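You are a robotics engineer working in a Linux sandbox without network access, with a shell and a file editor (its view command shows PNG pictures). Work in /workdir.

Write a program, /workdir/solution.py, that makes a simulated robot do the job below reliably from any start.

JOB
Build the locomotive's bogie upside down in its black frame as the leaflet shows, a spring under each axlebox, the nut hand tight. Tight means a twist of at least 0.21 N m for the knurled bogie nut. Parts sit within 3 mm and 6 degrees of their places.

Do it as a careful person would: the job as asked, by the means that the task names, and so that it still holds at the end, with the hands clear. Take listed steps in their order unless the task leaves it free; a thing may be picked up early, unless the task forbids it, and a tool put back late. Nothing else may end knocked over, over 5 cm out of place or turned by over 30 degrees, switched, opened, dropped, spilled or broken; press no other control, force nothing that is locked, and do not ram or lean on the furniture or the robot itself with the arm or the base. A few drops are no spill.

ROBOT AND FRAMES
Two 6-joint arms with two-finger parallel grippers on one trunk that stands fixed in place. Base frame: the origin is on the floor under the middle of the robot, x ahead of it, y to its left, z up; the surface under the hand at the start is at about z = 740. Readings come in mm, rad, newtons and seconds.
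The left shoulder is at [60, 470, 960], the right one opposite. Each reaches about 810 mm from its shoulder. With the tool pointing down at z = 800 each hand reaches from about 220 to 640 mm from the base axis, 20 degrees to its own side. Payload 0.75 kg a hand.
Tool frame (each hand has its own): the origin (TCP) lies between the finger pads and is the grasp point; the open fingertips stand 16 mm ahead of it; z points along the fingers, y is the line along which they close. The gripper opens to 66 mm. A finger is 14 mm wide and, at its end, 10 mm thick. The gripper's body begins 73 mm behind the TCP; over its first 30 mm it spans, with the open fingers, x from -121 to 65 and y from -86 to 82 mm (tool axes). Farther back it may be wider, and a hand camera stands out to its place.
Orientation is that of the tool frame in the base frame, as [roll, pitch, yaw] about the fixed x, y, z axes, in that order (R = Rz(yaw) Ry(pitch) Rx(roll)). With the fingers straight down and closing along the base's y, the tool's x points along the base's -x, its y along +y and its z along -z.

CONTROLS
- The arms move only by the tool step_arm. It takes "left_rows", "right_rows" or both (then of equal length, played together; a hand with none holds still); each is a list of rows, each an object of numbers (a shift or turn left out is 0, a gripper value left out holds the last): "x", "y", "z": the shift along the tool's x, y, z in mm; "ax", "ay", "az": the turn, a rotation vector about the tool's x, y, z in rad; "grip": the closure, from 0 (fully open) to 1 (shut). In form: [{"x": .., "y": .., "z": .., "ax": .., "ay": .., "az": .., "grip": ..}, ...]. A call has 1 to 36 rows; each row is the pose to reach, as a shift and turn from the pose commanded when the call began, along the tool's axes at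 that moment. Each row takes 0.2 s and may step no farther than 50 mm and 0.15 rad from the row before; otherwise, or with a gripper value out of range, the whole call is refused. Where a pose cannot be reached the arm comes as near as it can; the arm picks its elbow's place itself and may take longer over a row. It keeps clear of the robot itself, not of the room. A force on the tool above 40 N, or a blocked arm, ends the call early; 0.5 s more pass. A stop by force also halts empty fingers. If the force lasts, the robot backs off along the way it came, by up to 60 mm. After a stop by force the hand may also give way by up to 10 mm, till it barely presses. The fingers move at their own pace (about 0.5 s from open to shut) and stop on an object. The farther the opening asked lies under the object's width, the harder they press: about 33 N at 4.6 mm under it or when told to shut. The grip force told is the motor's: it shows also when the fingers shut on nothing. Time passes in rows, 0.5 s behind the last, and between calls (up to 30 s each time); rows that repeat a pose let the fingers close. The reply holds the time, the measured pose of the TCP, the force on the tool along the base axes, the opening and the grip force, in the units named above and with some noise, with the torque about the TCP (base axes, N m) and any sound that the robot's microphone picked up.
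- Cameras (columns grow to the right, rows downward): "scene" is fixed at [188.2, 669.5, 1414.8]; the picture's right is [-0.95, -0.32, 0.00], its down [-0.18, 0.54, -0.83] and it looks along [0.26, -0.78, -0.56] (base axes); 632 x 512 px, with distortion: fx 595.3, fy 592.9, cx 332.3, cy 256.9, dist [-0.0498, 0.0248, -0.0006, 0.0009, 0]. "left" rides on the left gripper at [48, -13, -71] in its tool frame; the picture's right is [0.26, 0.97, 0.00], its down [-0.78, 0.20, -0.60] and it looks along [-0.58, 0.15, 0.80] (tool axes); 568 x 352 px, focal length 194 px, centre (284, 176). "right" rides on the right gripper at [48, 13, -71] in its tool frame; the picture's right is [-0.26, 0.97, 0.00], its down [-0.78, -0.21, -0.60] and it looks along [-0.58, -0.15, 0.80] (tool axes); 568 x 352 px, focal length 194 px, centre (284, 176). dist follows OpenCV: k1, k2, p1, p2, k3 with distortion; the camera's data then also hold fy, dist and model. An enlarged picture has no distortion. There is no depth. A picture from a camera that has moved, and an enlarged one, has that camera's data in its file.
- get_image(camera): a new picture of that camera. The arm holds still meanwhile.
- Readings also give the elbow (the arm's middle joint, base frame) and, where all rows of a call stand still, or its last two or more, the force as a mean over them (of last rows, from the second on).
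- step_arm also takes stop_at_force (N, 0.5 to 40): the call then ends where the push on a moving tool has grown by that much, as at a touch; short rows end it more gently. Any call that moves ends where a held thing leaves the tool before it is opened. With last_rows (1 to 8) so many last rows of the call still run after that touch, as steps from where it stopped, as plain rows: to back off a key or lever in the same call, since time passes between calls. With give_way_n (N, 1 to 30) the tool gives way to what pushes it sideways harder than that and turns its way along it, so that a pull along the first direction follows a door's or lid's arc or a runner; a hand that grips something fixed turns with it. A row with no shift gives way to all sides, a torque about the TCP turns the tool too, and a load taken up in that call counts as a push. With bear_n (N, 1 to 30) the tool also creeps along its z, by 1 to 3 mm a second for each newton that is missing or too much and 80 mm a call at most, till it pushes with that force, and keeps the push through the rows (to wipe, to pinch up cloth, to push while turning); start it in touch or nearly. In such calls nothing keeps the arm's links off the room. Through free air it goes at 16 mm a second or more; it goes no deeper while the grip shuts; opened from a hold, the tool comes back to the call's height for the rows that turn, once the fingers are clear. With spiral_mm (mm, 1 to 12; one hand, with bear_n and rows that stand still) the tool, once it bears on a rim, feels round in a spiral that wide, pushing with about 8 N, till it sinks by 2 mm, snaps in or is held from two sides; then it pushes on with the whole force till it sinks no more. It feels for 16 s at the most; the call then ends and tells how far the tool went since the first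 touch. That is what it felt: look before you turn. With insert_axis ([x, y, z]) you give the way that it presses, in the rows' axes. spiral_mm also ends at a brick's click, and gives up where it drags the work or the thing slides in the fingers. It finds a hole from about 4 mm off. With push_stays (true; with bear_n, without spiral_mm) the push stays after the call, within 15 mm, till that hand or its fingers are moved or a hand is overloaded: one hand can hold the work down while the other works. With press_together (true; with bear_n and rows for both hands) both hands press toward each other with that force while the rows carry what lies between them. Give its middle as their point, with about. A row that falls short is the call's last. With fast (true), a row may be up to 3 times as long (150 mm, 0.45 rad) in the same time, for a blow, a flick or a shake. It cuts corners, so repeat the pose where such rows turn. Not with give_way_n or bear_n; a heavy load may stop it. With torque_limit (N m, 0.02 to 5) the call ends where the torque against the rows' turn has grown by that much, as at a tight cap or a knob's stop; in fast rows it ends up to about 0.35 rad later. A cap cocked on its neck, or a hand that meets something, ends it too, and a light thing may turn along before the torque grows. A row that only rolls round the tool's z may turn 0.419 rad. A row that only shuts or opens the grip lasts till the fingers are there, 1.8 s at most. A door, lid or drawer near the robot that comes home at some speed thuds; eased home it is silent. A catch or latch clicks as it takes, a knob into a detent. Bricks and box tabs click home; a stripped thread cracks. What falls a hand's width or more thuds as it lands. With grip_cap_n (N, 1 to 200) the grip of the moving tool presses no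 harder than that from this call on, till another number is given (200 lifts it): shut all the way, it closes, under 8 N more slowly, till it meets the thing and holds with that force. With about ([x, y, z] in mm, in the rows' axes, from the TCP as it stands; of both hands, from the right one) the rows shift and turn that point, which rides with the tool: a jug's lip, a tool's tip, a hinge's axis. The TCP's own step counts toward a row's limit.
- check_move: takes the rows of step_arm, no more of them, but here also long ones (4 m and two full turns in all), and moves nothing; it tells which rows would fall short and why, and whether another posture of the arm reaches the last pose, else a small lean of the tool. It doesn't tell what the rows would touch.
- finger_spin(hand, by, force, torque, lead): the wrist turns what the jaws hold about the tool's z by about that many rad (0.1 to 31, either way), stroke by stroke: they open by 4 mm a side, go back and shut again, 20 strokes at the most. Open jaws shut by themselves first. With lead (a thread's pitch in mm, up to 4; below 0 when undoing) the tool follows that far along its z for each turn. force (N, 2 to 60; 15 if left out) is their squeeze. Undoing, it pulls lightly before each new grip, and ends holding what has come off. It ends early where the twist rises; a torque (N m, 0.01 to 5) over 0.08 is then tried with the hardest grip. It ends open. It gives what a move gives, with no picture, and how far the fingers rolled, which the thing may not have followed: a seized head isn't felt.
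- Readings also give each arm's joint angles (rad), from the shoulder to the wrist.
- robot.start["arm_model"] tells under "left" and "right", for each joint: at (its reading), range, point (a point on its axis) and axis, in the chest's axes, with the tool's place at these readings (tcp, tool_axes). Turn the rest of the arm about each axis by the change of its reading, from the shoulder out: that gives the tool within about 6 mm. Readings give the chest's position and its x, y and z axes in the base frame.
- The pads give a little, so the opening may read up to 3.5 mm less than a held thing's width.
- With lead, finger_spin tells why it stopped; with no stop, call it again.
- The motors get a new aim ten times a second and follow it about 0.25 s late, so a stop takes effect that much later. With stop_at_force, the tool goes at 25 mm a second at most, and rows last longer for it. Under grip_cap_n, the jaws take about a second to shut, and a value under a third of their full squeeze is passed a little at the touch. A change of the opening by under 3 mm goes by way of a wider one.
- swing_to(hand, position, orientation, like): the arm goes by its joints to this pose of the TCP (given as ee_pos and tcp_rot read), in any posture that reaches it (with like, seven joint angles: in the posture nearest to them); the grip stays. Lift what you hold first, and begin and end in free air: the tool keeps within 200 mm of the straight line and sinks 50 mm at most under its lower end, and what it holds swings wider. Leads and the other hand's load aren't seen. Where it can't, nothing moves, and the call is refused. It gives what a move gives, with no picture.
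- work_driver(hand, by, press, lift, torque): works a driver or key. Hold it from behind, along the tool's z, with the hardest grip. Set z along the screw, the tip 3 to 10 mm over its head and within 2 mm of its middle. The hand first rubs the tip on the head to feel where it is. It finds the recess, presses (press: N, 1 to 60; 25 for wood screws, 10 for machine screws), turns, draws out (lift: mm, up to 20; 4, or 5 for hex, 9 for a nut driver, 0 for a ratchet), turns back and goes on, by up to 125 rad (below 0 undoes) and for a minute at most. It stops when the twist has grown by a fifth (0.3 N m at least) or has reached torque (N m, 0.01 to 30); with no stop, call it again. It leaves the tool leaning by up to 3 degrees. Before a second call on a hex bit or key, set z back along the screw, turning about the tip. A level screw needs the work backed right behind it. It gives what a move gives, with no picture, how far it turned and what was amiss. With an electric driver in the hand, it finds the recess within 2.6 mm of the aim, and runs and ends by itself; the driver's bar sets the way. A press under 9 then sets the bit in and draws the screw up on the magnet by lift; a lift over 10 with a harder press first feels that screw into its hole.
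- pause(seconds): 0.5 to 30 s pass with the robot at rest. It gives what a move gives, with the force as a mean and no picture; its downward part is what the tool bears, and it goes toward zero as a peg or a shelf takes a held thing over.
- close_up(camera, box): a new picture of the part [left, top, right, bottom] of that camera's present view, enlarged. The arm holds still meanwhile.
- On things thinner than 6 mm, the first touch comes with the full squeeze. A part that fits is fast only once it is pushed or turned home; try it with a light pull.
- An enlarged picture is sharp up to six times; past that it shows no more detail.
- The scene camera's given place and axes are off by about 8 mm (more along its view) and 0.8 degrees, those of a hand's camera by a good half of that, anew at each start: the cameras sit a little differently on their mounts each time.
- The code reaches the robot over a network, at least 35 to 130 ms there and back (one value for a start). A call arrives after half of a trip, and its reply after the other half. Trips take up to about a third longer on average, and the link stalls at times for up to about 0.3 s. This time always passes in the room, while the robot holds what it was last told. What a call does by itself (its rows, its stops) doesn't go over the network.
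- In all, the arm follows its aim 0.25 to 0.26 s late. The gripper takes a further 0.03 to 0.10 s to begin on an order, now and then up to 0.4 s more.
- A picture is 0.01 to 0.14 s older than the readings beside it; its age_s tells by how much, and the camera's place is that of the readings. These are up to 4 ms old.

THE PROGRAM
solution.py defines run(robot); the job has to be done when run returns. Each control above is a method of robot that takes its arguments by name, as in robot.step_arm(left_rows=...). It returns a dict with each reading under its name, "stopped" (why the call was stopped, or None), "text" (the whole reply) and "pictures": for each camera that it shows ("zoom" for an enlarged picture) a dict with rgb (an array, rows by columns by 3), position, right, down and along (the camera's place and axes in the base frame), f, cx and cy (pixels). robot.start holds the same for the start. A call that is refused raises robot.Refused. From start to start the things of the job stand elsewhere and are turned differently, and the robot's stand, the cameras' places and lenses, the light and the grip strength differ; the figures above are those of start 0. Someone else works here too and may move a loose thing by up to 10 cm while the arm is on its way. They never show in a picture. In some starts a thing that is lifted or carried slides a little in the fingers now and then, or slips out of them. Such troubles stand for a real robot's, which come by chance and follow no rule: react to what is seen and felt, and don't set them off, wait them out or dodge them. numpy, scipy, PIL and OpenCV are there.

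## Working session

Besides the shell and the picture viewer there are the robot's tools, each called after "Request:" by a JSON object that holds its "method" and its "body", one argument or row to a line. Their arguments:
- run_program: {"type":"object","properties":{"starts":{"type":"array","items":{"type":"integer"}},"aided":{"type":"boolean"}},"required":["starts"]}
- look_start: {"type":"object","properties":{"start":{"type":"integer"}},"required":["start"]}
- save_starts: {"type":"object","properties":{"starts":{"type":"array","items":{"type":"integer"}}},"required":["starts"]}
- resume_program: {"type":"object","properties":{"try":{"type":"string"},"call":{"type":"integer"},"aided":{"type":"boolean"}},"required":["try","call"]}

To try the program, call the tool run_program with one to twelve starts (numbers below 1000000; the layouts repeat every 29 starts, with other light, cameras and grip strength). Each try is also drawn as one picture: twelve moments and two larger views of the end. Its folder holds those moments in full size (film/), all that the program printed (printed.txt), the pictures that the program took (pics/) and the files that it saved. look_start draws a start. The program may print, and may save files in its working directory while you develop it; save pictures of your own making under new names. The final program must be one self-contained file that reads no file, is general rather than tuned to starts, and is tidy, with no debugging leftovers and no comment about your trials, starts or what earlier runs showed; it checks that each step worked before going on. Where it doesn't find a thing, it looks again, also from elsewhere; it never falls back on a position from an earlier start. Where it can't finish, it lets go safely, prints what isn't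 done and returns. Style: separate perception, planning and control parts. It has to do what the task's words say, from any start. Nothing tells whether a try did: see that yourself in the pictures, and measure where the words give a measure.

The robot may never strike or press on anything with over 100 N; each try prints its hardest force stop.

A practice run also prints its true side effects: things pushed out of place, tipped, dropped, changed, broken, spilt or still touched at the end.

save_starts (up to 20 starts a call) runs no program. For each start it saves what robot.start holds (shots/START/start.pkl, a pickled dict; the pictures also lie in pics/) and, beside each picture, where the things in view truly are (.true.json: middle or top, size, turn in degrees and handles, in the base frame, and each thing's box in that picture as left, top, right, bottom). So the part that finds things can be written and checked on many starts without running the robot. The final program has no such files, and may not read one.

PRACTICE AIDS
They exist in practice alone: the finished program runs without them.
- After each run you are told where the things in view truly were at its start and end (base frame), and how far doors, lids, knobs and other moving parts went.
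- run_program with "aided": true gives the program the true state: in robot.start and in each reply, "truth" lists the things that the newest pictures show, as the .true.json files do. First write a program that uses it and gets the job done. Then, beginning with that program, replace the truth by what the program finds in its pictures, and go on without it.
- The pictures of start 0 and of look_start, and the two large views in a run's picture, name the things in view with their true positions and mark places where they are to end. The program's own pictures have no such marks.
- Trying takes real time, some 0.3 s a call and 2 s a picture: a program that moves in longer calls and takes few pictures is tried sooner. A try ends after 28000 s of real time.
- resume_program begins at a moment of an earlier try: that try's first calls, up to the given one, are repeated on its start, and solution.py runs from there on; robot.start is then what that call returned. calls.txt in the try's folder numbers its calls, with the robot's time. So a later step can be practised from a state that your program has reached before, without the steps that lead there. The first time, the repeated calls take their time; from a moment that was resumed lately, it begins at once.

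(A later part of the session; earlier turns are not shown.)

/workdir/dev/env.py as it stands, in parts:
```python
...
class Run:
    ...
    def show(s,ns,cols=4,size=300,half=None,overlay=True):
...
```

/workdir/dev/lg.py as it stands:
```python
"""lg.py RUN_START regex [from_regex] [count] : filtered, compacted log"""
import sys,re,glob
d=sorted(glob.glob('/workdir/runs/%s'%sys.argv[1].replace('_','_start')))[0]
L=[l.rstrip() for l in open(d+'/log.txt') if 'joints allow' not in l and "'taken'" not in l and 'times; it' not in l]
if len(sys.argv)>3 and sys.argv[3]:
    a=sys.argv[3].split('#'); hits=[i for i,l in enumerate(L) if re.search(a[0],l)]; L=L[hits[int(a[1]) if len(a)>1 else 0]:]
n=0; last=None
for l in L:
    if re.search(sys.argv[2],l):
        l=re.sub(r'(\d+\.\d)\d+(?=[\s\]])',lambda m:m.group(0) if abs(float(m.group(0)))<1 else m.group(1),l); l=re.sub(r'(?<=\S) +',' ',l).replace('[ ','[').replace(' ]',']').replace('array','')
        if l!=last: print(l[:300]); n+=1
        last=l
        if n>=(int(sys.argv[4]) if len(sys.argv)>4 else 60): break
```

```bash
cd /workdir && sed -n 1,330p src/f_task.py
```

```text
# ======================================================================================
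# Planning: how to take a part, and where to put it
# ======================================================================================

def contacts(a, b, across=(0 * EX,)):
    return np.vstack([np.linspace(a, b, 11) + shift for shift in across])


def holds_of(kind):
    """The ways to pinch the kind: middle, closing axis, width, where the pads touch it (from the
    middle), the share of that to be covered, the depths in the hand to try, and a cost."""
    end_ring = circle(1.0, 12)
    if kind is SPRING:
        return [(0 * EZ, EY, 11.7, contacts(-6.5 * EZ, 6.5 * EZ), 0.6, (10, 11.5, 13, 14, 15), 0),
                (0 * EZ, EZ, 14.0, 5 * end_ring, 0.6, (10, 12, 14), 0.3)]
    if kind is AXLEBOX:
        upright = (-10 * EZ, 10 * EZ)
        return [(0 * EZ, EY, 18.6, contacts(*upright, (-5 * EX, 0 * EX, 5 * EX)), 0.5, (8, 11, 14, 17, 20), 0),
                (0 * EZ, EX, 30.0, contacts(*upright, (-8 * EY, 8 * EY)), 0.25, (7, 10, 13, 16, 19), 0.3)] + [
                (0 * EZ, side * EZ, 22.0, contacts(-8 * EY, 8 * EY, (-7 * EX, 7 * EX)), 0.3, (9, 12), 1.5) for side in (1, -1)]
    if kind is WASHER:
        return [(0 * EZ, EY, 22.6, contacts(-1.5 * EZ, 1.5 * EZ), 0.9, (11, 12.3, 13.6, 14.6), 0)]
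    if kind is NUT:
        return [(3 * EZ, EY, 27.8, contacts(-5.5 * EZ, 5.5 * EZ), 0.85, (5, 8, 10, 12, 14), 0)] + [
            (0 * EZ, side * EZ, 18.0, 7 * end_ring, 0.5, (6, 9, 12), 0.3) for side in (1, -1)]
    if kind is WHEEL_SET:
        return [(z * EZ, EY, 13.0, contacts(-4 * EZ, 4 * EZ), 0.6, (6,), 0.06 * abs(z)) for z in (0, 7)] + [
            (vec(31, 0, 47.5), side * EZ, 11.0, contacts(-4 * EX, 4 * EX), 0.6, (2,), 3.0) for side in (1, -1)]
    if kind is KEEP_PLATE:
        return [(y * EY, EX, 44.0, contacts(-3.5 * EZ, 3.5 * EZ), 0.9, (8, 10.5, 13), 0.04 * abs(y)) for y in (0, 8, -8)] + [
            (vec(x, 30, -2.3), side * EY, 12.0, contacts(-4 * EX, 4 * EX), 0.6, (9, 12, 14.5), 1 + 0.02 * abs(x))
            for x in (-45, -35, 35, 45) for side in (1, -1)]
    if kind is FRAME:
        return [(vec(x, 30, 42), side * EY, 11.8, contacts(-4 * EZ, 4 * EZ), 0.6, (4,), 0.01 * abs(x))
                for x in (-38, -25, 25, 38) for side in (1, -1)]
    return [(vec(x, y, 13), closing, 7.0, contacts(-2 * EZ, 2 * EZ), 0.4, (14.2,), 0.01 * abs(y))
            for x, y in PEGS for closing in circle(1.0, 12)]


@functools.lru_cache(maxsize=None)
def grasps_of(kind):
    """All grasps of the kind: the tool's poses in the part's axes, the widths and the costs."""
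    tools, widths, costs = [], [], []
    for middle, closing, width, touched, wanted, depths, cost in holds_of(kind):
        first = unit(np.cross(closing, EX if abs(closing[0]) < 0.5 else EY))
        for angle in np.radians(np.arange(0, 360, 7.5)):
            along = turn(angle * closing) @ first
            axes = np.c_[np.cross(closing, along), closing, along]
            for aside, depth in itertools.product((0, 2.5, -2.5, 4.5, -4.5, 6.5, -6.5) if kind in SMALL else (0,), depths):
                x, _, z = (touched @ axes + (aside, 0, depth)).T
                covered = np.clip(np.minimum(7 - np.abs(x), TIP - z) / 4, 0, 1).mean() / wanted
                if covered > 0.2:
                    tools.append(pose(middle - axes @ (aside, 0, depth), axes))
                    widths.append(width)
                    costs.append(cost + 0.06 * abs(aside) + 0.01 * depth + 3 * max(0.0, 1 - covered) ** 2)
    tools = (kind.twins[:, None] @ np.array(tools)).reshape(-1, 4, 4)
    distinct = np.unique(tools[:, :3].reshape(-1, 12).round(2) + 0.0, axis=0, return_index=True)[1]
    return tools[distinct], np.take(widths, distinct, mode="wrap"), np.take(costs, distinct, mode="wrap")


def lies_lengthwise(kind, place):
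    """Whether it is a small part that, as it lies, has to be met from a certain side."""
    return kind in SMALL and kind.rests[kind.rest_of(place)[0]][1] > 0


def skewed_grasps(kind, place):
    """Grasps that meet the lying part askew. They will do to bring it nearer, but not to turn or fit it."""
    grasps, widths, costs = grasps_of(kind)
    up, skews = kind.rest_of(place)[1], np.radians((-30, -20, -10, 10, 20, 30))
    level = np.abs(grasps[:, :3, 1] @ up) < 0.3
    return (np.concatenate([pose(rotation=turn(skew * up)) @ grasps[level] for skew in skews]),
            np.concatenate([widths[level] + kind.shape.radius * abs(skew) for skew in skews]),
            np.concatenate([costs[level] + 1 + 4 * abs(skew) for skew in skews]))


def squared(kind, place):
    """The same pose, a round part being spun so that its y axis lies level."""
    if len(kind.twins) == len(TWOFOLD):
        return place
    axis = place[:3, 2]
    level = unit(np.cross(axis, EZ if abs(axis[2]) < 0.999 else EX))
    return pose(place[:3, 3], np.c_[np.cross(level, axis), level, axis])


def aligned(kind, place, like):
    """The same pose, as the twin that is turned least from the other pose."""
    twins = place @ kind.twins
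    place = twins[np.einsum("nij,ij->n", twins[:, :3, :3], like[:3, :3]).argmax()]
    if len(kind.twins) == len(TWOFOLD):
        return place
    return pose(place[:3, 3], swing(like[:3, 2], place[:3, 2]) @ like[:3, :3])


def stances(kind, rest):
    """The part's orientations in that rest, but for turns about the vertical."""
    turned = pose(rotation=kind.lying(kind.rests[rest][0], 0)) @ kind.twins
    return turned[np.unique(turned[:, 2, :3].round(3) + 0.0, axis=0, return_index=True)[1]]


@functools.lru_cache(maxsize=None)
def underside(kind, rest):
    """Points on the part's lower side, as it lies in that rest on the origin."""
    place = stances(kind, rest)[0]
    box = apply(place, kind.shape.box_corners)
    axes = [np.linspace(a, b, 2 + int((b - a) / step)) for a, b, step in zip(box.min(0), box.max(0), (8, 8, 3))]
    points = np.stack(np.meshgrid(*axes), -1).reshape(-1, 3)
    points = points[kind.shape.distance(apply(inverse(place), points)) < 2.5]
    return points[np.unique(points[:, :2], axis=0, return_index=True)[1]] - box[:, 2].min() * EZ


def lean_of(tools):
    return np.arccos(np.clip(-tools[..., 2, 2], -1, 1))


def posture_cost(chain, tools, weight=0.0):
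    """Prefers an upright hand clear of the robot's body, joints clear of their limits and an elbow that is well bent."""
    q = chain.joints(tools)
    slack = np.minimum(q - JOINT_LOW, JOINT_HIGH - q).min(-1)
    wrist, off_platform = tools[..., :2, 3] - HAND * tools[..., :2, 2], platform_gap(tools)
    possible = (slack > 0.02) & (np.linalg.norm(wrist, axis=-1) > 235) & (wrist[..., 0] > 190) & (off_platform > 6)
    cost = 1.5 * lean_of(tools) ** 2 + 3 * np.maximum(0.15 - slack, 0) + 0.02 * np.abs(q[..., 5]) + 0.15 * q[..., 3] ** 2
    cost += 0.1 * np.maximum(26 - off_platform, 0)
    cost += (0.4 + 0.1 * weight) * (np.maximum(false_force(q, weight) - 23, 0) / 6) ** 2
    excess = overload(q, weight) + 0.1
    return np.where(possible, cost + (excess > 0) * (0.8 + 0.5 * excess), np.inf)


def crowding(clearance, least):
    cost = 6 / np.maximum(clearance, 1.0) ** 2 - 6 / FAR ** 2 + 6 * np.maximum(1 - clearance, 0)
    return np.where(clearance > least, cost, np.inf)


def cheapest(costs, count):
    """The indices of the lowest finite costs."""
    order = np.argpartition(costs, min(count, len(costs) - 1))[:count]
    return order[np.isfinite(costs[order])]


def sorts_of(poses, millimetres):
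    """One pose of each sort, as indices, and the sort of each pose; within a sort, they are so near to each other."""
    keys = np.c_[poses[:, :3, :3].reshape(-1, 9) * 10, poses[:, :3, 3] / millimetres].round() + 0.0
    _, typical, sort = np.unique(keys, True, True, axis=0)
    return typical, sort.ravel()


class Seat:
    """A place in the frame: a part's pose there, and how far above it the part first meets the frame
    (clear), has to be in line (entry), would slide home by itself (guided) and is to be let go (drop)."""

    def __init__(self, kind, position, clear, entry, guided, drop=0.0):
        self.kind, self.position = kind, vec(*position)
        self.clear, self.entry, self.guided, self.drop = clear, entry, guided, drop
        self.yaws = {WHEEL_SET: (90, 270), WASHER: range(0, 360, 45), NUT: range(0, 360, 45)}.get(kind, (0, 180))
        self.pose = pose(position, kind.lying(kind.rests[0][0], rad(self.yaws[0])))
        self.part, self.attempts = None, 0


def seats_in_order():
    return ([Seat(SPRING, (x, y, 21), 38, 7, 3.1) for x, y in SLOTS] + [Seat(AXLEBOX, (x, y, 39), 24, 24, 13) for x, y in SLOTS]
            + [Seat(WHEEL_SET, (x, 0, 41.3), 50, 14.3, 11.6, 8.5) for x in (60, -60)]
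            + [Seat(KEEP_PLATE, (0, 0, 56), 31, 26, 3.1), Seat(WASHER, (0, 0, 62), 18, 18, 10, 4.5), Seat(NUT, (0, 0, 73), 14, 14, 10.1, 7)])


class Move:
    """One pick and place: the tool's pose in the part's axes, and the part's pose where it is let go."""

    def __init__(self, arm, part, start, grasp, width, openings, goal, seat, cost):
        self.arm, self.part, self.start, self.grasp, self.width = arm, part, start, grasp, width
        self.opening, self.release = openings
        self.goal, self.seat, self.cost = goal, seat, cost
        self.askew = False

    @property
    def pick(self):
        return self.start @ self.grasp

    def is_held(self):
        return self.width - 4.5 - 0.55 * self.askew * self.part.kind.shape.radius < self.arm.gap < self.width + 2.5


APPROACH, MOST_LEAN = 18.0, rad(53)


def hover_over(kind, tools):
    return raised(backed(tools, APPROACH), 24 if kind in SMALL else 50)


class Planner:
    """Chooses arm, grasp and placing for the parts, with a stop on the way where one move won't do."""

    STOP_COST, GOOD_COST, POOR_COST = 1.2, 2.2, 9.2
    ROOM_TO_TAKE, ROOM_TO_LEAVE = -0.3, 1.0
    DRAGS, MOST_DRAG = np.vstack([circle(15, 12), circle(29, 12)]), 33.0

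    def __init__(self, stock, left, right):
        self.stock, self.left, self.right = stock, left, right
        self.mishaps, self.dragged = [], {FRAME: 0 * EX, PARTS_BOARD: 0 * EX}

    def pose_cost(self, arm, tools, kind):
        """The cost of the postures, and of being like those in which something went wrong."""
        costs = posture_cost(arm.chain, tools, kind.weight)
        for failed in self.mishaps:
            alike = (tools[..., :3, :3] * failed[:3, :3]).sum((-1, -2)) > 2.9
            costs += 2.5 * alike * (np.linalg.norm(tools[..., :3, 3] - failed[:3, 3], axis=-1) < 30)
        return costs

    def placing_cost(self, arm, tools, kind, seat):
        """The same, but a seat needs a shoulder that can still lift its load."""
        strain = np.maximum(overload(arm.chain.joints(tools), kind.weight) + 0.1, 0) if seat else 0
        return self.pose_cost(arm, tools, kind) + 8 * strain

    def picks(self, arm, kind, start, others, askew):
        """The grasps that the arm reaches above the ground and whose pads are free, with their widths and first costs."""
        grasps, widths, costs = skewed_grasps(kind, start) if askew else grasps_of(kind)
        keep = grasps[:, :3, 2] @ start[2, :3] < -math.cos(MOST_LEAN)
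        keep[keep] = others.clearance(start @ grasps[keep], widths[keep] + 4.6, PAD_CORNERS) > self.ROOM_TO_TAKE
        grasps, widths, costs = grasps[keep], widths[keep], costs[keep]
        height = others.height(start @ grasps, widths + 8)
        costs = costs + self.pose_cost(arm, start @ grasps, kind) + 0.2 * np.maximum(3 - height, 0)
        keep = np.isfinite(costs) & (height > 0.4)
        return grasps[keep], widths[keep], costs[keep]

    def taking(self, arm, kind, tools, widths, room, others):
        """The cost of what stands near each pick, and the opening that leaves most room."""
        openings = np.minimum(widths[:, None] + 2 * vec(7, 4, 2.3), OPENING)
        clear = np.array([room.clearance(tools, gaps, FINGER_SKIN) for gaps in openings.T])
        opening = openings[np.arange(len(tools)), (clear + 0.05 * openings.T * (clear > 1.0)).argmax(0)]
        clear, hover = clear.max(0), hover_over(kind, tools)
        good = np.flatnonzero(clear > self.ROOM_TO_TAKE)
        if len(good):
            way = [(room, tools, opening, BODY_SKIN), (room, backed(tools, APPROACH / 2), opening, FINGER_SKIN),
                   (room, backed(tools, APPROACH), opening, slice(None)), (others, raised(tools, 12), widths, FINGER_SKIN)]
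            clear[good] = np.min([clear[good]] + [space.clearance(poses[good], gaps[good], skin) for space, poses, gaps, skin in way], 0)
        reached = arm.chain.slack(np.array([hover, raised(tools, 25)])).min(0) > -0.08
        return np.where(reached, crowding(clear, self.ROOM_TO_TAKE), np.inf), opening

    def leaving(self, arm, kind, tools, widths, room, rise):
        """The cost of what stands near each placing, and the opening to let go with."""
        openings = np.minimum(widths[:, None] + 2 * (vec(10, 4.5) if kind is WHEEL_SET else vec(4.5, 2.5)), OPENING)
        clear = np.array([room.clearance(tools, gaps, FINGER_SKIN) for gaps in openings.T])
        choice = (clear[0] < np.minimum(clear[1], 3.0)).astype(int)
        clear = clear[choice, np.arange(len(tools))]
        good = np.flatnonzero(clear > self.ROOM_TO_LEAVE)
        if len(good):
            clear[good] = np.minimum(clear[good], room.clearance(tools[good], widths[good]))
        reached = arm.chain.slack(raised(tools, rise)) > 0
        return np.where(reached, crowding(clear, self.ROOM_TO_LEAVE) + 0.3 * choice, np.inf), openings[np.arange(len(tools)), choice]

    def settings(self, kind, grasps, widths, ways, rest, seat):
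        """The ways to set the grasped part down about the origin: the grasp's index, the part's pose, a cost."""
        index, way = np.nonzero(lean_of(ways @ grasps[:, None]) < MOST_LEAN + rad(20))
        places, costs = ways[way], np.zeros(len(index))
        if not len(index):
            return index, places, costs
        if kind.rests[rest][1] == 0:
            closing = (places @ grasps[index])[:, :2, 1]
            places[:, :3, :3] = Rotation.from_euler("z", np.arctan2(*closing.T)[:, None]).as_matrix() @ places[:, :3, :3]
        tools = places @ grasps[index]
        if seat:
            keep, costs = lean_of(tools) < rad(40), 2 * lean_of(tools) ** 2
            if kind is NUT:
                aside = np.linalg.norm(tools[:, :2, 3], axis=1)
                keep, costs = (lean_of(tools) < rad(7)) & (aside < 4), 4 * aside
            return index[keep], raised(places[keep], seat.drop), costs[keep]
        steep = np.flatnonzero((lean_of(tools) > rad(25)) & (np.abs(tools[:, 2, 1]) < 0.05) & (kind in SMALL))
        hinges = unit(np.cross(tools[steep, :3, 2], -EZ))
        for tilt in (rad(10), rad(20)) if len(steep) else ():
            tipped = places[steep]
            tipped[:, :3, :3] = Rotation.from_rotvec(tilt * hinges).as_matrix() @ tipped[:, :3, :3]
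            index, places = np.r_[index, index[steep]], np.concatenate([places, tipped])
            costs = np.r_[costs, np.full(len(steep), 12 * tilt ** 2)]
        places = raised(places, -(places[:, 2, :3] @ kind.shape.vertices.T).min(1))
        tools = places @ grasps[index]
        lowest = (hand_points(tools, widths[index] + 9, OUTERMOST)[..., 2] - 2 * SKIN_ROOM[OUTERMOST]).min(1)
        drop = np.maximum(1.0 - lowest, 0)
        keep = (drop < (7 if kind is KEEP_PLATE else 5)) & (lean_of(tools) < MOST_LEAN)
        return index[keep], raised(places, drop)[keep], (costs + 0.4 * drop)[keep]

    def best_move(self, arm, part, start, rest, sites, site_costs, seat=None, held=None, ignoring=(), askew=False):
        """The cheapest move of the part from the start onto one of the sites (level poses), or None.

        Reach is reckoned for all pairs of grasp and site; the room around them only for the most
        promising ones. With held (a move under way), the grasp is given.
        """
        kind, start = part.kind, squared(part.kind, start)
        others = self.stock.room(part, *ignoring)
        room = others.with_body(kind.shape, start)
        grasps, widths, costs = (held.grasp[None], vec(held.width), vec(0)) if held else self.picks(arm, kind, start, others, askew)
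        ways = pose(rotation=levelled(kind, start)[:3, :3])[None] if askew else stances(kind, rest)
        index, places, extra = self.settings(kind, grasps, widths, ways, rest, seat)
        if not len(index) or not len(sites):
            return None
        on_site = places @ grasps[index]
        samples, alike = sorts_of(on_site, 0.2)
        typical, sort = sorts_of(on_site[samples], 0.2 if seat else 40)
        placing = (self.placing_cost(arm, sites @ on_site[samples[typical], None], kind, seat) + site_costs)[sort]
        rise = seat.clear + 8 - seat.drop if seat else 25
        opening, release = np.full(len(grasps), held.opening if held else np.nan), np.full(placing.shape, np.nan)
        for effort in itertools.count():
            picking, unseen = costs[index] + extra, np.isnan(opening[index])
            hoped, checked = picking + placing.min(1)[alike], np.where(np.isnan(release), np.inf, placing)
            known = np.where(unseen, np.inf, picking + checked.min(1)[alike])
            if known.min() <= hoped.min() + 0.05 * effort or effort > 40:
                break
            if unseen[hoped.argmin()]:
                batch = np.unique(index[cheapest(np.where(unseen, hoped, np.inf), 60 + 12 * effort)])
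                more, opening[batch] = self.taking(arm, kind, start @ grasps[batch], widths[batch], room, others)
                costs[batch] += more
            else:
                lead = np.full(len(samples), np.inf)
                np.minimum.at(lead, alike[~unseen], picking[~unseen])
                batch = cheapest(np.where(np.isnan(release), lead[:, None] + placing, np.inf).ravel(), 60 + 12 * effort)
                batch = sample, site = np.unravel_index(batch, placing.shape)
                tools = sites[site] @ on_site[samples[sample]]
                more, release[batch] = self.leaving(arm, kind, tools, widths[index[samples[sample]]], others, rise)
                placing[batch] = self.placing_cost(arm, tools, kind, seat) + site_costs[site] + more
        row = known.argmin()
        if np.isinf(known[row]):
            return None
        chosen, site = index[row], checked[alike[row]].argmin()
        move = Move(arm, part, start, grasps[chosen], widths[chosen], (opening[chosen], release[alike[row], site]),
                    sites[site] @ places[row], seat, known[row] - 0.8 * site_costs[site])
        move.askew = held.askew if held else askew
        return move

    def into_frame(self, part, start, seat, **options):
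        sites = np.array([self.stock.frame.pose @ pose(seat.position, rot_z(rad(yaw))) for yaw in seat.yaws])
        return self.best_move(self.right, part, start, 0, sites, np.zeros(len(sites)), seat, **options)
```

```bash
cd /workdir && sed -n 330,556p src/f_task.py
```

```text
    def free_sites(self, arm, part, rest, away_from=(), ignoring=()):
        """Bare level places where the arm may leave the part, and their costs.

        The right hand has to reach them, unless the part is only taken away from some points.
        """
        kind, room, spots = part.kind, self.stock.room(part, *ignoring), GRID[4::8, 4::8].reshape(-1, 2)
        reach = {a: np.linalg.norm(spots - a.chain.shoulder[:2], axis=1) for a in (arm, self.right)}
        costs = (np.maximum(reach[self.right] - 555, 0) / 50) ** 2
        costs = (np.minimum(costs, 5) if len(away_from) else costs) + (np.maximum(reach[arm] - 570, 0) / 90) ** 2
        costs += np.linalg.norm(spots - part.middle[:2], axis=1) / 500 + 30 / (at(room.ground.room, spots) + 1)
        costs += np.maximum(330 - np.minimum(np.linalg.norm(spots, axis=1), reach[arm]), 0) / 40
        costs += 5 * np.maximum(1 - np.linalg.norm(spots - self.stock.frame.middle[:2], axis=1) / (150 + kind.shape.radius), 0)
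        for point in away_from:
            costs += 8 * (np.linalg.norm(spots - point[:2], axis=1) < 70 + kind.shape.radius)
        usable = (costs < 12) & (room.ground.beyond_board(spots) < 340)
        spots, costs = np.c_[spots[usable], room.ground.level(spots[usable])], costs[usable]
        turns, under = np.array([rot_z(rad(yaw)) for yaw in range(0, 360, 15)]), underside(kind, rest)
        feet, rest_of_it = (spots[:, None, None] + under[which] @ turns.transpose(0, 2, 1) for which in (under[:, 2] < 12, under[:, 2] >= 12))
        free = at(room.free, feet).min(2) * (room.ground.level(feet) == spots[:, None, None, 2]).all(2)
        free *= (rest_of_it[..., 2] + 6 > np.maximum(at(room.skyline, rest_of_it), at(room.ground.canopy, rest_of_it) + FAR)).all(2)
        costs = costs[:, None] + np.where(free > 7, 12 / np.maximum(free, 1), np.inf)
        sites, site_costs = [], []
        while len(sites) < 110 and np.isfinite(costs).any():
            best = costs.min(1).argmin()
            for yaw in np.flatnonzero(np.isfinite(costs[best])):
                sites.append(pose(spots[best], turns[yaw]))
                site_costs.append(costs[best, yaw])
            costs[np.linalg.norm(spots - spots[best], axis=1) < 45] = np.inf
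        return np.array(sites), np.array(site_costs)

    def onto_table(self, part, start, rest, away_from=(), ignoring=(), askew=False):
        """For each arm that can, its best move of the part to a free place, where it is to lie in that rest."""
        for arm in (self.right, self.left):
            if norm(start[:2, 3] - arm.chain.shoulder[:2]) < 790:
                sites = self.free_sites(arm, part, rest, away_from, ignoring)
                move = self.best_move(arm, part, start, rest, *sites, ignoring=ignoring, askew=askew)
                if move:
                    yield move

    def plan(self, part, seat, start=None, stops=2, ignoring=()):
        """The first move of the cheapest way into the seat with so many stops at most, and that way's cost."""
        start = part.pose if start is None else start
        best = self.into_frame(part, start, seat, ignoring=ignoring)
        best, cost = (best, best.cost) if best else (None, np.inf)
        lies = part.kind.rest_of(start)[0]
        ways = [(0, 0, False, self.GOOD_COST)] * (stops > 0)
        if stops > 1:
            ways += [(rest, 1, False, self.POOR_COST) for rest in {lies, 1 if lies else 0}]
            ways += [(lies, 1, True, self.POOR_COST)] * lies_lengthwise(part.kind, start)
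        for rest, more_stops, askew, good_enough in ways:
            for move in self.onto_table(part, start, rest, ignoring=ignoring, askew=askew) if cost > good_enough else ():
                if move.cost + self.STOP_COST < cost:
                    onward = self.plan(part, seat, levelled(part.kind, move.goal), more_stops, ignoring)[1]
                    if move.cost + self.STOP_COST + onward < cost:
                        best, cost = move, move.cost + self.STOP_COST + onward
        return best, cost

    def clearing(self, part, away_from):
        """The cheapest move of the part, as it lies, away from the points, or None.

        The right arm is preferred, since the places that both arms reach are few.
        """
        rest = part.kind.rest_of(part.pose)[0]
        moves = list(self.onto_table(part, part.pose, rest, away_from))
        if lies_lengthwise(part.kind, part.pose) and all(move.cost > self.POOR_COST / 2 for move in moves):
            moves += self.onto_table(part, part.pose, rest, away_from, askew=True)
        return min(moves, key=lambda move: move.cost + 3 * (move.arm is self.left), default=None)

    def gripping(self, part, askew=False):
        """A cheap way to take hold of the part, as a move that leads nowhere, or None."""
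        kind, start, others, moves = part.kind, squared(part.kind, part.pose), self.stock.room(part), []
        room = others if kind is PARTS_BOARD else others.with_body(kind.shape, start)
        for arm in (self.right, self.left):
            if norm((part.middle - arm.chain.shoulder)[:2]) < 790:
                grasps, widths, costs = self.picks(arm, kind, start, others, askew)
                tried = np.argsort(costs)[np.unique(np.geomspace(1, len(costs), 200).astype(int)) - 1] if len(costs) else []
                if len(tried):
                    more, openings = self.taking(arm, kind, start @ grasps[tried], widths[tried], room, others)
                    best = (costs[tried] + more).argmin()
                    moves.append(Move(arm, part, start, grasps[tried[best]], widths[tried[best]], (openings[best],) * 2,
                                      None, None, costs[tried[best]] + more[best]))
        return min((move for move in moves if np.isfinite(move.cost)), key=lambda move: move.cost, default=None)

    def difficulty(self, part, kind=FRAME, shift=0 * EX):
        """The cost of taking hold of the part in any way, supposing that no other loose part were
        there, and that the frame or the board lay elsewhere by the shift."""
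        supposed, stock = copy.copy(self), Stock(copy.copy(self.stock.ground))
        stock.parts = [copy.copy(other) for other in self.stock.parts if other not in self.stock.loose()] + [copy.copy(part)]
        stock.relocate(kind, shifted(stock.frame.pose if kind is FRAME else stock.ground.board, shift))
        supposed.stock, supposed.mishaps = stock, [] if shift.any() else self.mishaps
        moves = [supposed.gripping(stock.parts[-1], askew) for askew in {False, lies_lengthwise(part.kind, part.pose)}]
        return min((move.cost for move in moves if move), default=np.inf)

    def drags(self, thing):
        """The shifts that leave the frame or the board near its first place, each with the parts that are in its way."""
        stock, ground, is_board = self.stock, self.stock.ground, thing.kind is PARTS_BOARD
        standing = [part for part in stock.parts if part is not thing and not (ground.beyond_board(part.middle) < 0 if is_board else part.seat)]
        wheeled = any(part.kind is WHEEL_SET for part in stock.riders())
        half = BOARD_HALF if is_board else BOGIE_HALF if wheeled else FRAME.shape.high[:2]
        rim = skin_of((*-half, 6), (*half, 7), 5)
        rim = apply(thing.pose, rim[(np.abs(rim[:, :2]) > half - 1).any(1)])

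        def gap(part, shift):
            if part.kind in SMALL and stock.in_frame(part):
                return thing.kind.shape.distance(apply(inverse(thing.pose) @ part.pose, part.kind.shape.vertices) - shift @ thing.pose[:3, :3]).min()
            return part.kind.shape.distance(apply(inverse(part.pose), rim + shift)).min()

        for shift in self.DRAGS:
            met = [part for part in standing if min(gap(part, shift * k / 5) for k in range(1, 6)) < min(gap(part, 0 * EX) - 0.5, 3)]
            clear = is_board or ground.beyond_board(rim + shift).min() > min(ground.beyond_board(rim).min() - 0.5, 3)
            clear = clear and at(ground.open, rim + shift).sum() >= at(ground.open, rim).sum() and stock.frame not in met
            if clear and norm(self.dragged[thing.kind] + shift) < self.MOST_DRAG:
                yield shift, met

    def dragging(self, part):
        """A short drag of the frame or the board that makes the part much easier to take, or a move that
        clears the way for it; or None."""
        stock, best, in_the_way = self.stock, None, []
        things = [Part(PARTS_BOARD, Fit(stock.ground.board, 1.0, 0))]
        if stock.ground.beyond_board(part.middle) > 0:
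            things = [thing for thing in [stock.frame] + things if stock.ground.float_of(*part.body) < 3
                      and thing.kind.shape.distance(apply(inverse(thing.pose), part.middle[None]))[0] < 45]
        wanted = min(self.difficulty(part) - 3, self.POOR_COST + 2) if things else 0
        for thing in things if wanted > 1.5 else ():
            start, move = thing.pose, self.gripping(thing)
            for shift, met in sorted(self.drags(thing), key=lambda drag: len(drag[1])) if move else ():
                cost = 0.7 * len(met) + norm(shift) / 60
                if cost + 0.5 < wanted and part not in met and move.arm.chain.slack(shifted(move.pick, shift)) > 0:
                    cost += self.difficulty(part, thing.kind, shift)
                    log("  drag?", thing.kind.name, shift, len(met), cost)  # DEV
                    if cost < wanted:
                        best, wanted, in_the_way, move.goal = move, cost, met, shifted(start, shift)
        return next(filter(None, (self.clearing(other, [other.middle]) for other in in_the_way)), None) if in_the_way else best

    def unblocking(self, part, seat, worth):
        """A move that takes away a thing which keeps the part from a way cheaper than worth, or None."""
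        near = [other for other in self.stock.loose() if other is not part]
        wanted, cost = self.plan(part, seat, ignoring=near) if near else (None, np.inf)
        if not cost < worth:
            return None
        gap = {other: min(norm(other.middle - place[:3, 3]) for place in (wanted.start, wanted.goal)) for other in near}
        near = sorted((other for other in near if gap[other] < 240), key=lambda other: gap[other] - other.kind.shape.radius)
        for other in near[::-1]:
            rest = [thing for thing in near if thing is not other]
            move, its_cost = self.plan(part, seat, ignoring=rest)
            if its_cost < cost + 2:
                near, wanted = rest, move
        taking, leaving = ([backed(tool, distance)[:3, 3] for distance in (0, 120)] for tool in (wanted.pick, wanted.goal @ wanted.grasp))
        moves = (self.clearing(other, taking + (leaving if for_good else [other.middle])) for for_good in (True, False) for other in near)
        return next(filter(None, moves), None)

    def making_room(self, seat):
        """A move that takes away a part astray in the frame, or one that the wheels would shut in; or None."""
        frame = self.stock.frame
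        for part in self.stock.loose():
            points = np.abs(apply(inverse(frame.pose) @ part.pose, part.kind.shape.vertices)[:, :2])
            under_wheels = seat.kind is WHEEL_SET and (points - BOGIE_HALF).max(1).min() < (20 if part.kind in SMALL else 4)
            astray = self.stock.in_frame(part)
            move = self.clearing(part, [frame.middle]) if under_wheels or astray else None
            if (under_wheels or astray) and (not move or move.cost > self.POOR_COST):
                move = self.dragging(part) or move
            if astray and not move:
                move = self.undoing(part)
            if move:
                return move
        return None

    def undoing(self, part):
        """A move that takes off the topmost of the fitted parts which shut in this one, or None."""
        if any(other.kind in LARGE and self.stock.in_frame(other) for other in self.stock.loose()):
            return None
        for kind, reach in ((WASHER, 200), (KEEP_PLATE, 200), (WHEEL_SET, 90), (AXLEBOX, 30)):
            covers = [other for other in self.stock.of(kind) if other.seat and norm((other.middle - part.middle)[:2]) < reach]
            if covers:
                return self.clearing(min(covers, key=lambda other: norm(other.middle - part.middle)), [self.stock.frame.middle])
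        return None

    def next_move(self, seat):
        """The move that best furthers the filling of the seat, or None."""
        move, ways = self.making_room(seat), []
        if move:
            return move
        parts = [part for part in self.stock.loose() if part.kind is seat.kind]
        for part in sorted(parts, key=lambda part: norm(part.middle - self.right.chain.shoulder) + 100 * part.misses):
            move, cost = self.plan(part, seat)
            if cost < self.POOR_COST:
                return move
            ways.append((cost, part, move))
        ways.sort(key=lambda way: way[0])
        moves = itertools.chain((self.unblocking(part, seat, cost - 5) for cost, part, _ in ways),
                                (self.dragging(part) for _, part, _ in ways), (move for _, _, move in ways))
        return next(filter(None, moves), None)

    def pressing(self, part):
        """The pose of the shut right hand with its tips on the middle of a wheel set's axle, or None."""
        arm, top = self.right, part.middle + 6.5 * EZ
        tools = np.array([backed(pose(top, pointing(rad(yaw), rad(lean), arm.chain.bearing(top))), TIP)
                          for yaw in range(0, 360, 15) for lean in (0, 10, 20, 30)])
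        clear = self.stock.room().clearance(raised(tools, 8), np.zeros(len(tools)))
        costs = posture_cost(arm.chain, tools) + posture_cost(arm.chain, raised(tools, 35)) + crowding(clear, 1.0)
        costs += np.abs(tools[:, :3, 1] @ part.pose[:3, 2])
        return tools[costs.argmin()] if np.isfinite(costs.min()) else None

    def adapt(self, move):
        """Keep the move's grasp for the part as now seen; tells whether that is still a good one."""
        part = move.part
        start = aligned(part.kind, part.pose, move.start)
        change, move.start = difference(start, move.start), start
        if norm(change[:3]) > 25 or norm(change[3:]) > rad(25):
            return False
        others = self.stock.room(part)
        room, pick, widths = others.with_body(part.kind.shape, start), move.pick[None], vec(move.width)
        cost, opening = self.taking(move.arm, part.kind, pick, widths, room, others)
        move.opening, height = opening[0], room.height(pick, opening)[0]
        log("  adapt", change * np.r_[1, 1, 1, 57, 57, 57], cost, height)  # DEV
        return cost[0] < max(6.0, move.cost + 2) and height > -0.5 and move.arm.chain.slack(move.pick) > 0

    def setting_aside(self, held):
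        """A move that puts what the hand holds on a free place, or else back where it lay."""
        part = held.part
        for rest in range(len(part.kind.rests)):
            move = self.best_move(held.arm, part, held.start, rest, *self.free_sites(held.arm, part, rest), held=held)
            if move:
                return move
        held.goal, held.release, held.seat = held.start, held.opening, None
        return held
```

```bash
cd /workdir && python3 dev/lg.py 055_51 'frame|SEATED|held|down|BARRED|PLAN|PRESSED|view|TROUBLE' 'LOST wheel set' 75 | cut -c1-170
```

```text
    view 139 f 194
    view 140 f 368
PLAN wheel set right seat [577.7 -3.7 784.6] [484.8 -316.0 791.9] cost 4.7 lean [38.2 21.5] 13.0 27.0 33.0 [-0. -0. 6.] t 964.4 cpu 117.6
    view 141 f 194
  frame 0.73 1050 [0.41 1.0 1.3 0.79 0.17 0.03] z 743.81
    view 142 f 292
    view 143 f 194
  held 0.52 251 [-1.3 -0. 0.88 0.04 0.87 0.09]
    view 144 f 194
  frame 0.69 25 [4.4 1.2 -2.8 0.5 0.29 0.75] z 741.01
    view 145 f 194
  frame? 0.6 132 [4.8 2.1 -3.1 -0.12 0.23 0.11]
    view 146 f 194
  held 0.55 249 [0.21 0.11 0.1 -0.02 0.21 -0.05]
    view 147 f 194
  frame 0.71 34 [5.8 2.8 -3.0 -0. 0.32 -0.57] z 740.72
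    view 148 f 194
  frame? 0.53 182 [6.0 2.6 -3.1 0.23 0.3 -0.2]
TROUBLE the frame does not show where it was
    view 149 f 194
  held 0.53 249 [-0. -0.06 0.04 0.01 -0.02 0.03]
PLAN wheel set right seat [450.5 -495.6 778.6] [485.3 -315.6 793.3] cost 0.24 lean [0. 0.26] 13.0 27.0 33.0 [0. 0. 6.] t 1094.6 cpu 122.0
    view 150 f 194
  frame 0.73 998 [-0.48 -0.11 -0.49 -0.21 0.02 -0.12] z 743.32
    view 151 f 278
    view 152 f 194
  held 0.65 260 [0.12 -0.19 0.52 -0. -0.14 0.09]
    view 153 f 194
  frame 0.78 812 [-0.1 -0.23 0.33 -0.01 0.21 0.15] z 743.65
    view 154 f 194
  held 0.7 388 [-1. -0.21 1.2 0. -1.4 -0.1]
    view 155 f 194
  frame 0.77 720 [0.22 -0.26 0.33 -0.09 -0.12 -0.04] z 743.98
  down 9.58
    view 156 f 194
  frame 0.75 1061 [-0.36 0.4 -0.2 0.2 0.06 0.18] z 743.78
    view 157 f 400
  SEATED wheel set 0.49 517 [0.11 -3.1 1.1 3.6 0.63 -0.13]
  PRESSED 10.7 [-4.3, -1.7, 14.3]
    view 158 f 194
  frame 0.76 1079 [0.03 0.25 0.05 -0.09 0.12 -0.01] z 743.83
    view 159 f 408
  SEATED wheel set 0.49 511 [0.78 -3.2 0.44 3.1 0.56 0.4]
    view 160 f 194
  frame 0.74 1067 [-0.3 -0.41 -0.73 -0.07 -0.2 -0.03] z 743.1
    view 161 f 407
  SEATED wheel set 0.37 551 [1.1 2.3 -3.1 1.2 0.23 1.8]
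    view 162 f 194
  frame 0.72 1218 [0.56 -0.33 -0.03 -0.2 0.01 -0.2] z 743.07
    view 163 f 395
  SEATED wheel set 0.44 458 [3.3 -6.2 -1.9 1.1 0.18 -0.56]
  UNSEATED
PLAN wheel set right table [485.7 -318.8 785.6] [448. -496. 779.] cost 0.44 lean [2.9 0.] 13.0 27.0 33.0 [0. 0. 6.] t 1174.7 cpu 129.3
    view 164 f 252
    view 165 f 194
  held 0.66 278 [2.0 -0.17 -2.2 -0. 2.1 0.08]
    view 166 f 194
  frame 0.79 888 [0.49 0.64 0.35 0.03 0.03 0.05] z 743.42
    view 167 f 1010
  SEATED axlebox 0.55 371 [0.36 -0.43 -0.91 0.2 -0.75 0.14]
    view 168 f 194
  frame 0.76 854 [-0.61 -1.1 0.19 -0.18 0.02 0.17] z 743.61
    view 169 f 758
  SEATED axlebox 0.28 327 [-3.4 5.5 0.95 1.0 -1.7 -0.01]
    view 170 f 194
  frame 0.78 807 [0.05 0.85 -0.37 0.38 -0.09 0.15] z 743.24
    view 171 f 717
  SEATED axlebox 0.18 554 [0.73 0.78 -1.0 -2.3 -2.6 -1.0]
    view 172 f 194
  frame 0.77 834 [0.25 -0.71 -0.82 0.11 -0.07 -0.22] z 742.43
    view 173 f 784
  SEATED axlebox 0.27 679 [0.56 0.02 -2.1 -2.9 1.8 -0.85]
  UNSEATED
    view 174 f 449
    view 175 f 1166
```

```bash
cd /workdir && cat dev/env.py | head -70; python3 - <<'E'
exec(open('/workdir/dev/env.py').read())
r=Run('055_51')
r.show([155,157,161,163,167,169,171,173],cols=2,size=700)
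E
```

```text
import glob as _g
for _f in sorted(_g.glob('/workdir/src/*.py')): exec(compile(open(_f).read(),_f,'exec'))
for _f in ('devlib','dv','plot','truth'): exec(open('/workdir/dev/%s.py'%_f).read().split("if __name__")[0])
def log(*a): print(*[round(float(x),2) if isinstance(x,(float,np.floating)) else x for x in a])
def load(run):
    d=pickle.load(open(sorted(glob.glob(f'/workdir/runs/{run}*'))[0]+'/views.pkl','rb')); V=[]
    for e in d['views']:
        v=View(e['picture'],e['camera']); v.__dict__.update({k:e[k] for k in e if k not in('camera',)}); V.append(v)
    return V,d
def bright(rgb,g=0.7): return np.clip(255*(rgb/255.)**g,0,255).astype(np.uint8)
class FakeRobot:
    def __init__(s,n): s.start=pickle.load(open(f'/workdir/shots/{n}/start.pkl','rb'))
def arms_of(n):
    r=FakeRobot(n); return {s:Arm(r,s) for s in ('left','right')}
def greyed(v):
    g=np.stack(np.meshgrid(np.arange(0,568,4),np.arange(0,352,4)),-1).reshape(-1,2)
    seen=v.sees(v.eye+300*v.rays(g),-5); im=bright(v.rgb).copy()
    for u,w in g[~seen]: im[w,u]=(255,0,0)
    return im
def calibrated8():
    V,d=load('008'); A=arms_of(0); vals,th=pickle.load(open('/workdir/dev/cal8.pkl','rb'))
    for a,v in zip(A.values(),vals): a.offsets,a.mount=v[:6].copy(),nudged(a.nominal_mount,v[6:])
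    for v in V: A[v.side].orient(v)
    return V,flat_pose(*th['board'])
def ortho(v,P,x0,x1,y0,y1,z,res):
    X,Y=np.meshgrid(np.arange(x0,x1,res),np.arange(y1,y0,-res)); pts=apply(P,np.dstack([X,Y,X*0+z]))
    im=cv2.remap(bright(v.rgb),*v.project(pts).astype(np.float32).transpose(2,0,1),cv2.INTER_CUBIC)
    for x in np.arange(math.ceil(x0/20)*20,x1,20): u=int((x-x0)/res); cv2.line(im,(u,0),(u,6),(255,0,0)); cv2.putText(im,'%d'%x,(u-10,28),0,0.35,(255,0,0))
    for y in np.arange(math.ceil(y0/20)*20,y1,20): u=int((y1-y)/res); cv2.line(im,(0,u),(6,u),(255,0,0)); cv2.putText(im,'%d'%y,(8,u+4),0,0.35,(255,0,0))
    return im
def survey(n):
    """calibrated views of run 017, truth moved into the calibrated frame"""
    V,d=load('017_start%d'%n); A=arms_of(n)
    for a,v in zip(A.values(),d['cal']): a.offsets,a.mount=v[:6].copy(),nudged(a.nominal_mount,v[6:])
    for v in V: A[v.side].orient(v)
    B=flat_pose(*d['things']['board']); T=d['truth']; c=[t for t in T if t['name']=='bogie parts board'][0]['centre']
    M=B@inverse(flat_pose(c[0],c[1],0))
    for t in T+[v.tag for v in V if isinstance(v.tag,dict)]: t['p']=apply(M,t['centre'])
    return V,B,T,A
SURVEYS=(1,3,4,6,7,10,12,13)
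KIND={'bogie frame':FRAME,'bogie spring':SPRING,'bronze axlebox':AXLEBOX,'wheel set':WHEEL_SET,'keep plate':KEEP_PLATE,'thick washer':WASHER,'knurled bogie nut':NUT}
def stream(path):
    out=[]
    with open(path,'rb') as f:
        while True:
            try: out.append(pickle.load(f))
            except EOFError: return out
def rundir(run): return sorted(_g.glob('/workdir/runs/%s'%run.replace('_','_start')))[0]
BYNAME={k.name:k for k in LARGE+SMALL}
class Run:
    def __init__(s,run):
        s.d=rundir(run); s.raw={e['n']:e for f in _g.glob(s.d+'/views*.pks') for e in stream(f)}
        s.fits=stream(s.d+'/fits.pks') if os.path.exists(s.d+'/fits.pks') else []
    def view(s,n):
        e=s.raw[n]; v=View({**e['picture'],'rgb':cv2.imdecode(e['picture']['rgb'],1)},e['camera'])
        v.__dict__.update({k:e[k] for k in('tool','joints','gap','side','n')}); v.screens=[(fingers(round(v.gap)),v.tool,0.8)]; return v
    def job(s,k=-1): return load_job(sorted(_g.glob(s.d+'/job_*.pk'))[k])
    def show(s,ns,cols=4,size=300,half=None,overlay=True):
        ims=[];lab=[]
        for n in ns:
            v=s.view(n); F=[f for f in s.fits if f[0]==n]
            if half and F: v=v.cut(F[0][2][:3,3],half,0.01)
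            k=size/v.size[0]
            ims.append(draw(v,[(BYNAME[f[1]].shape,f[2]) for f in F] if overlay else [],k,0.7)); lab.append('%d %s'%(n,' '.join('%.2f'%f[3] for f in F)))
        tile(ims,cols,labels=lab)
```

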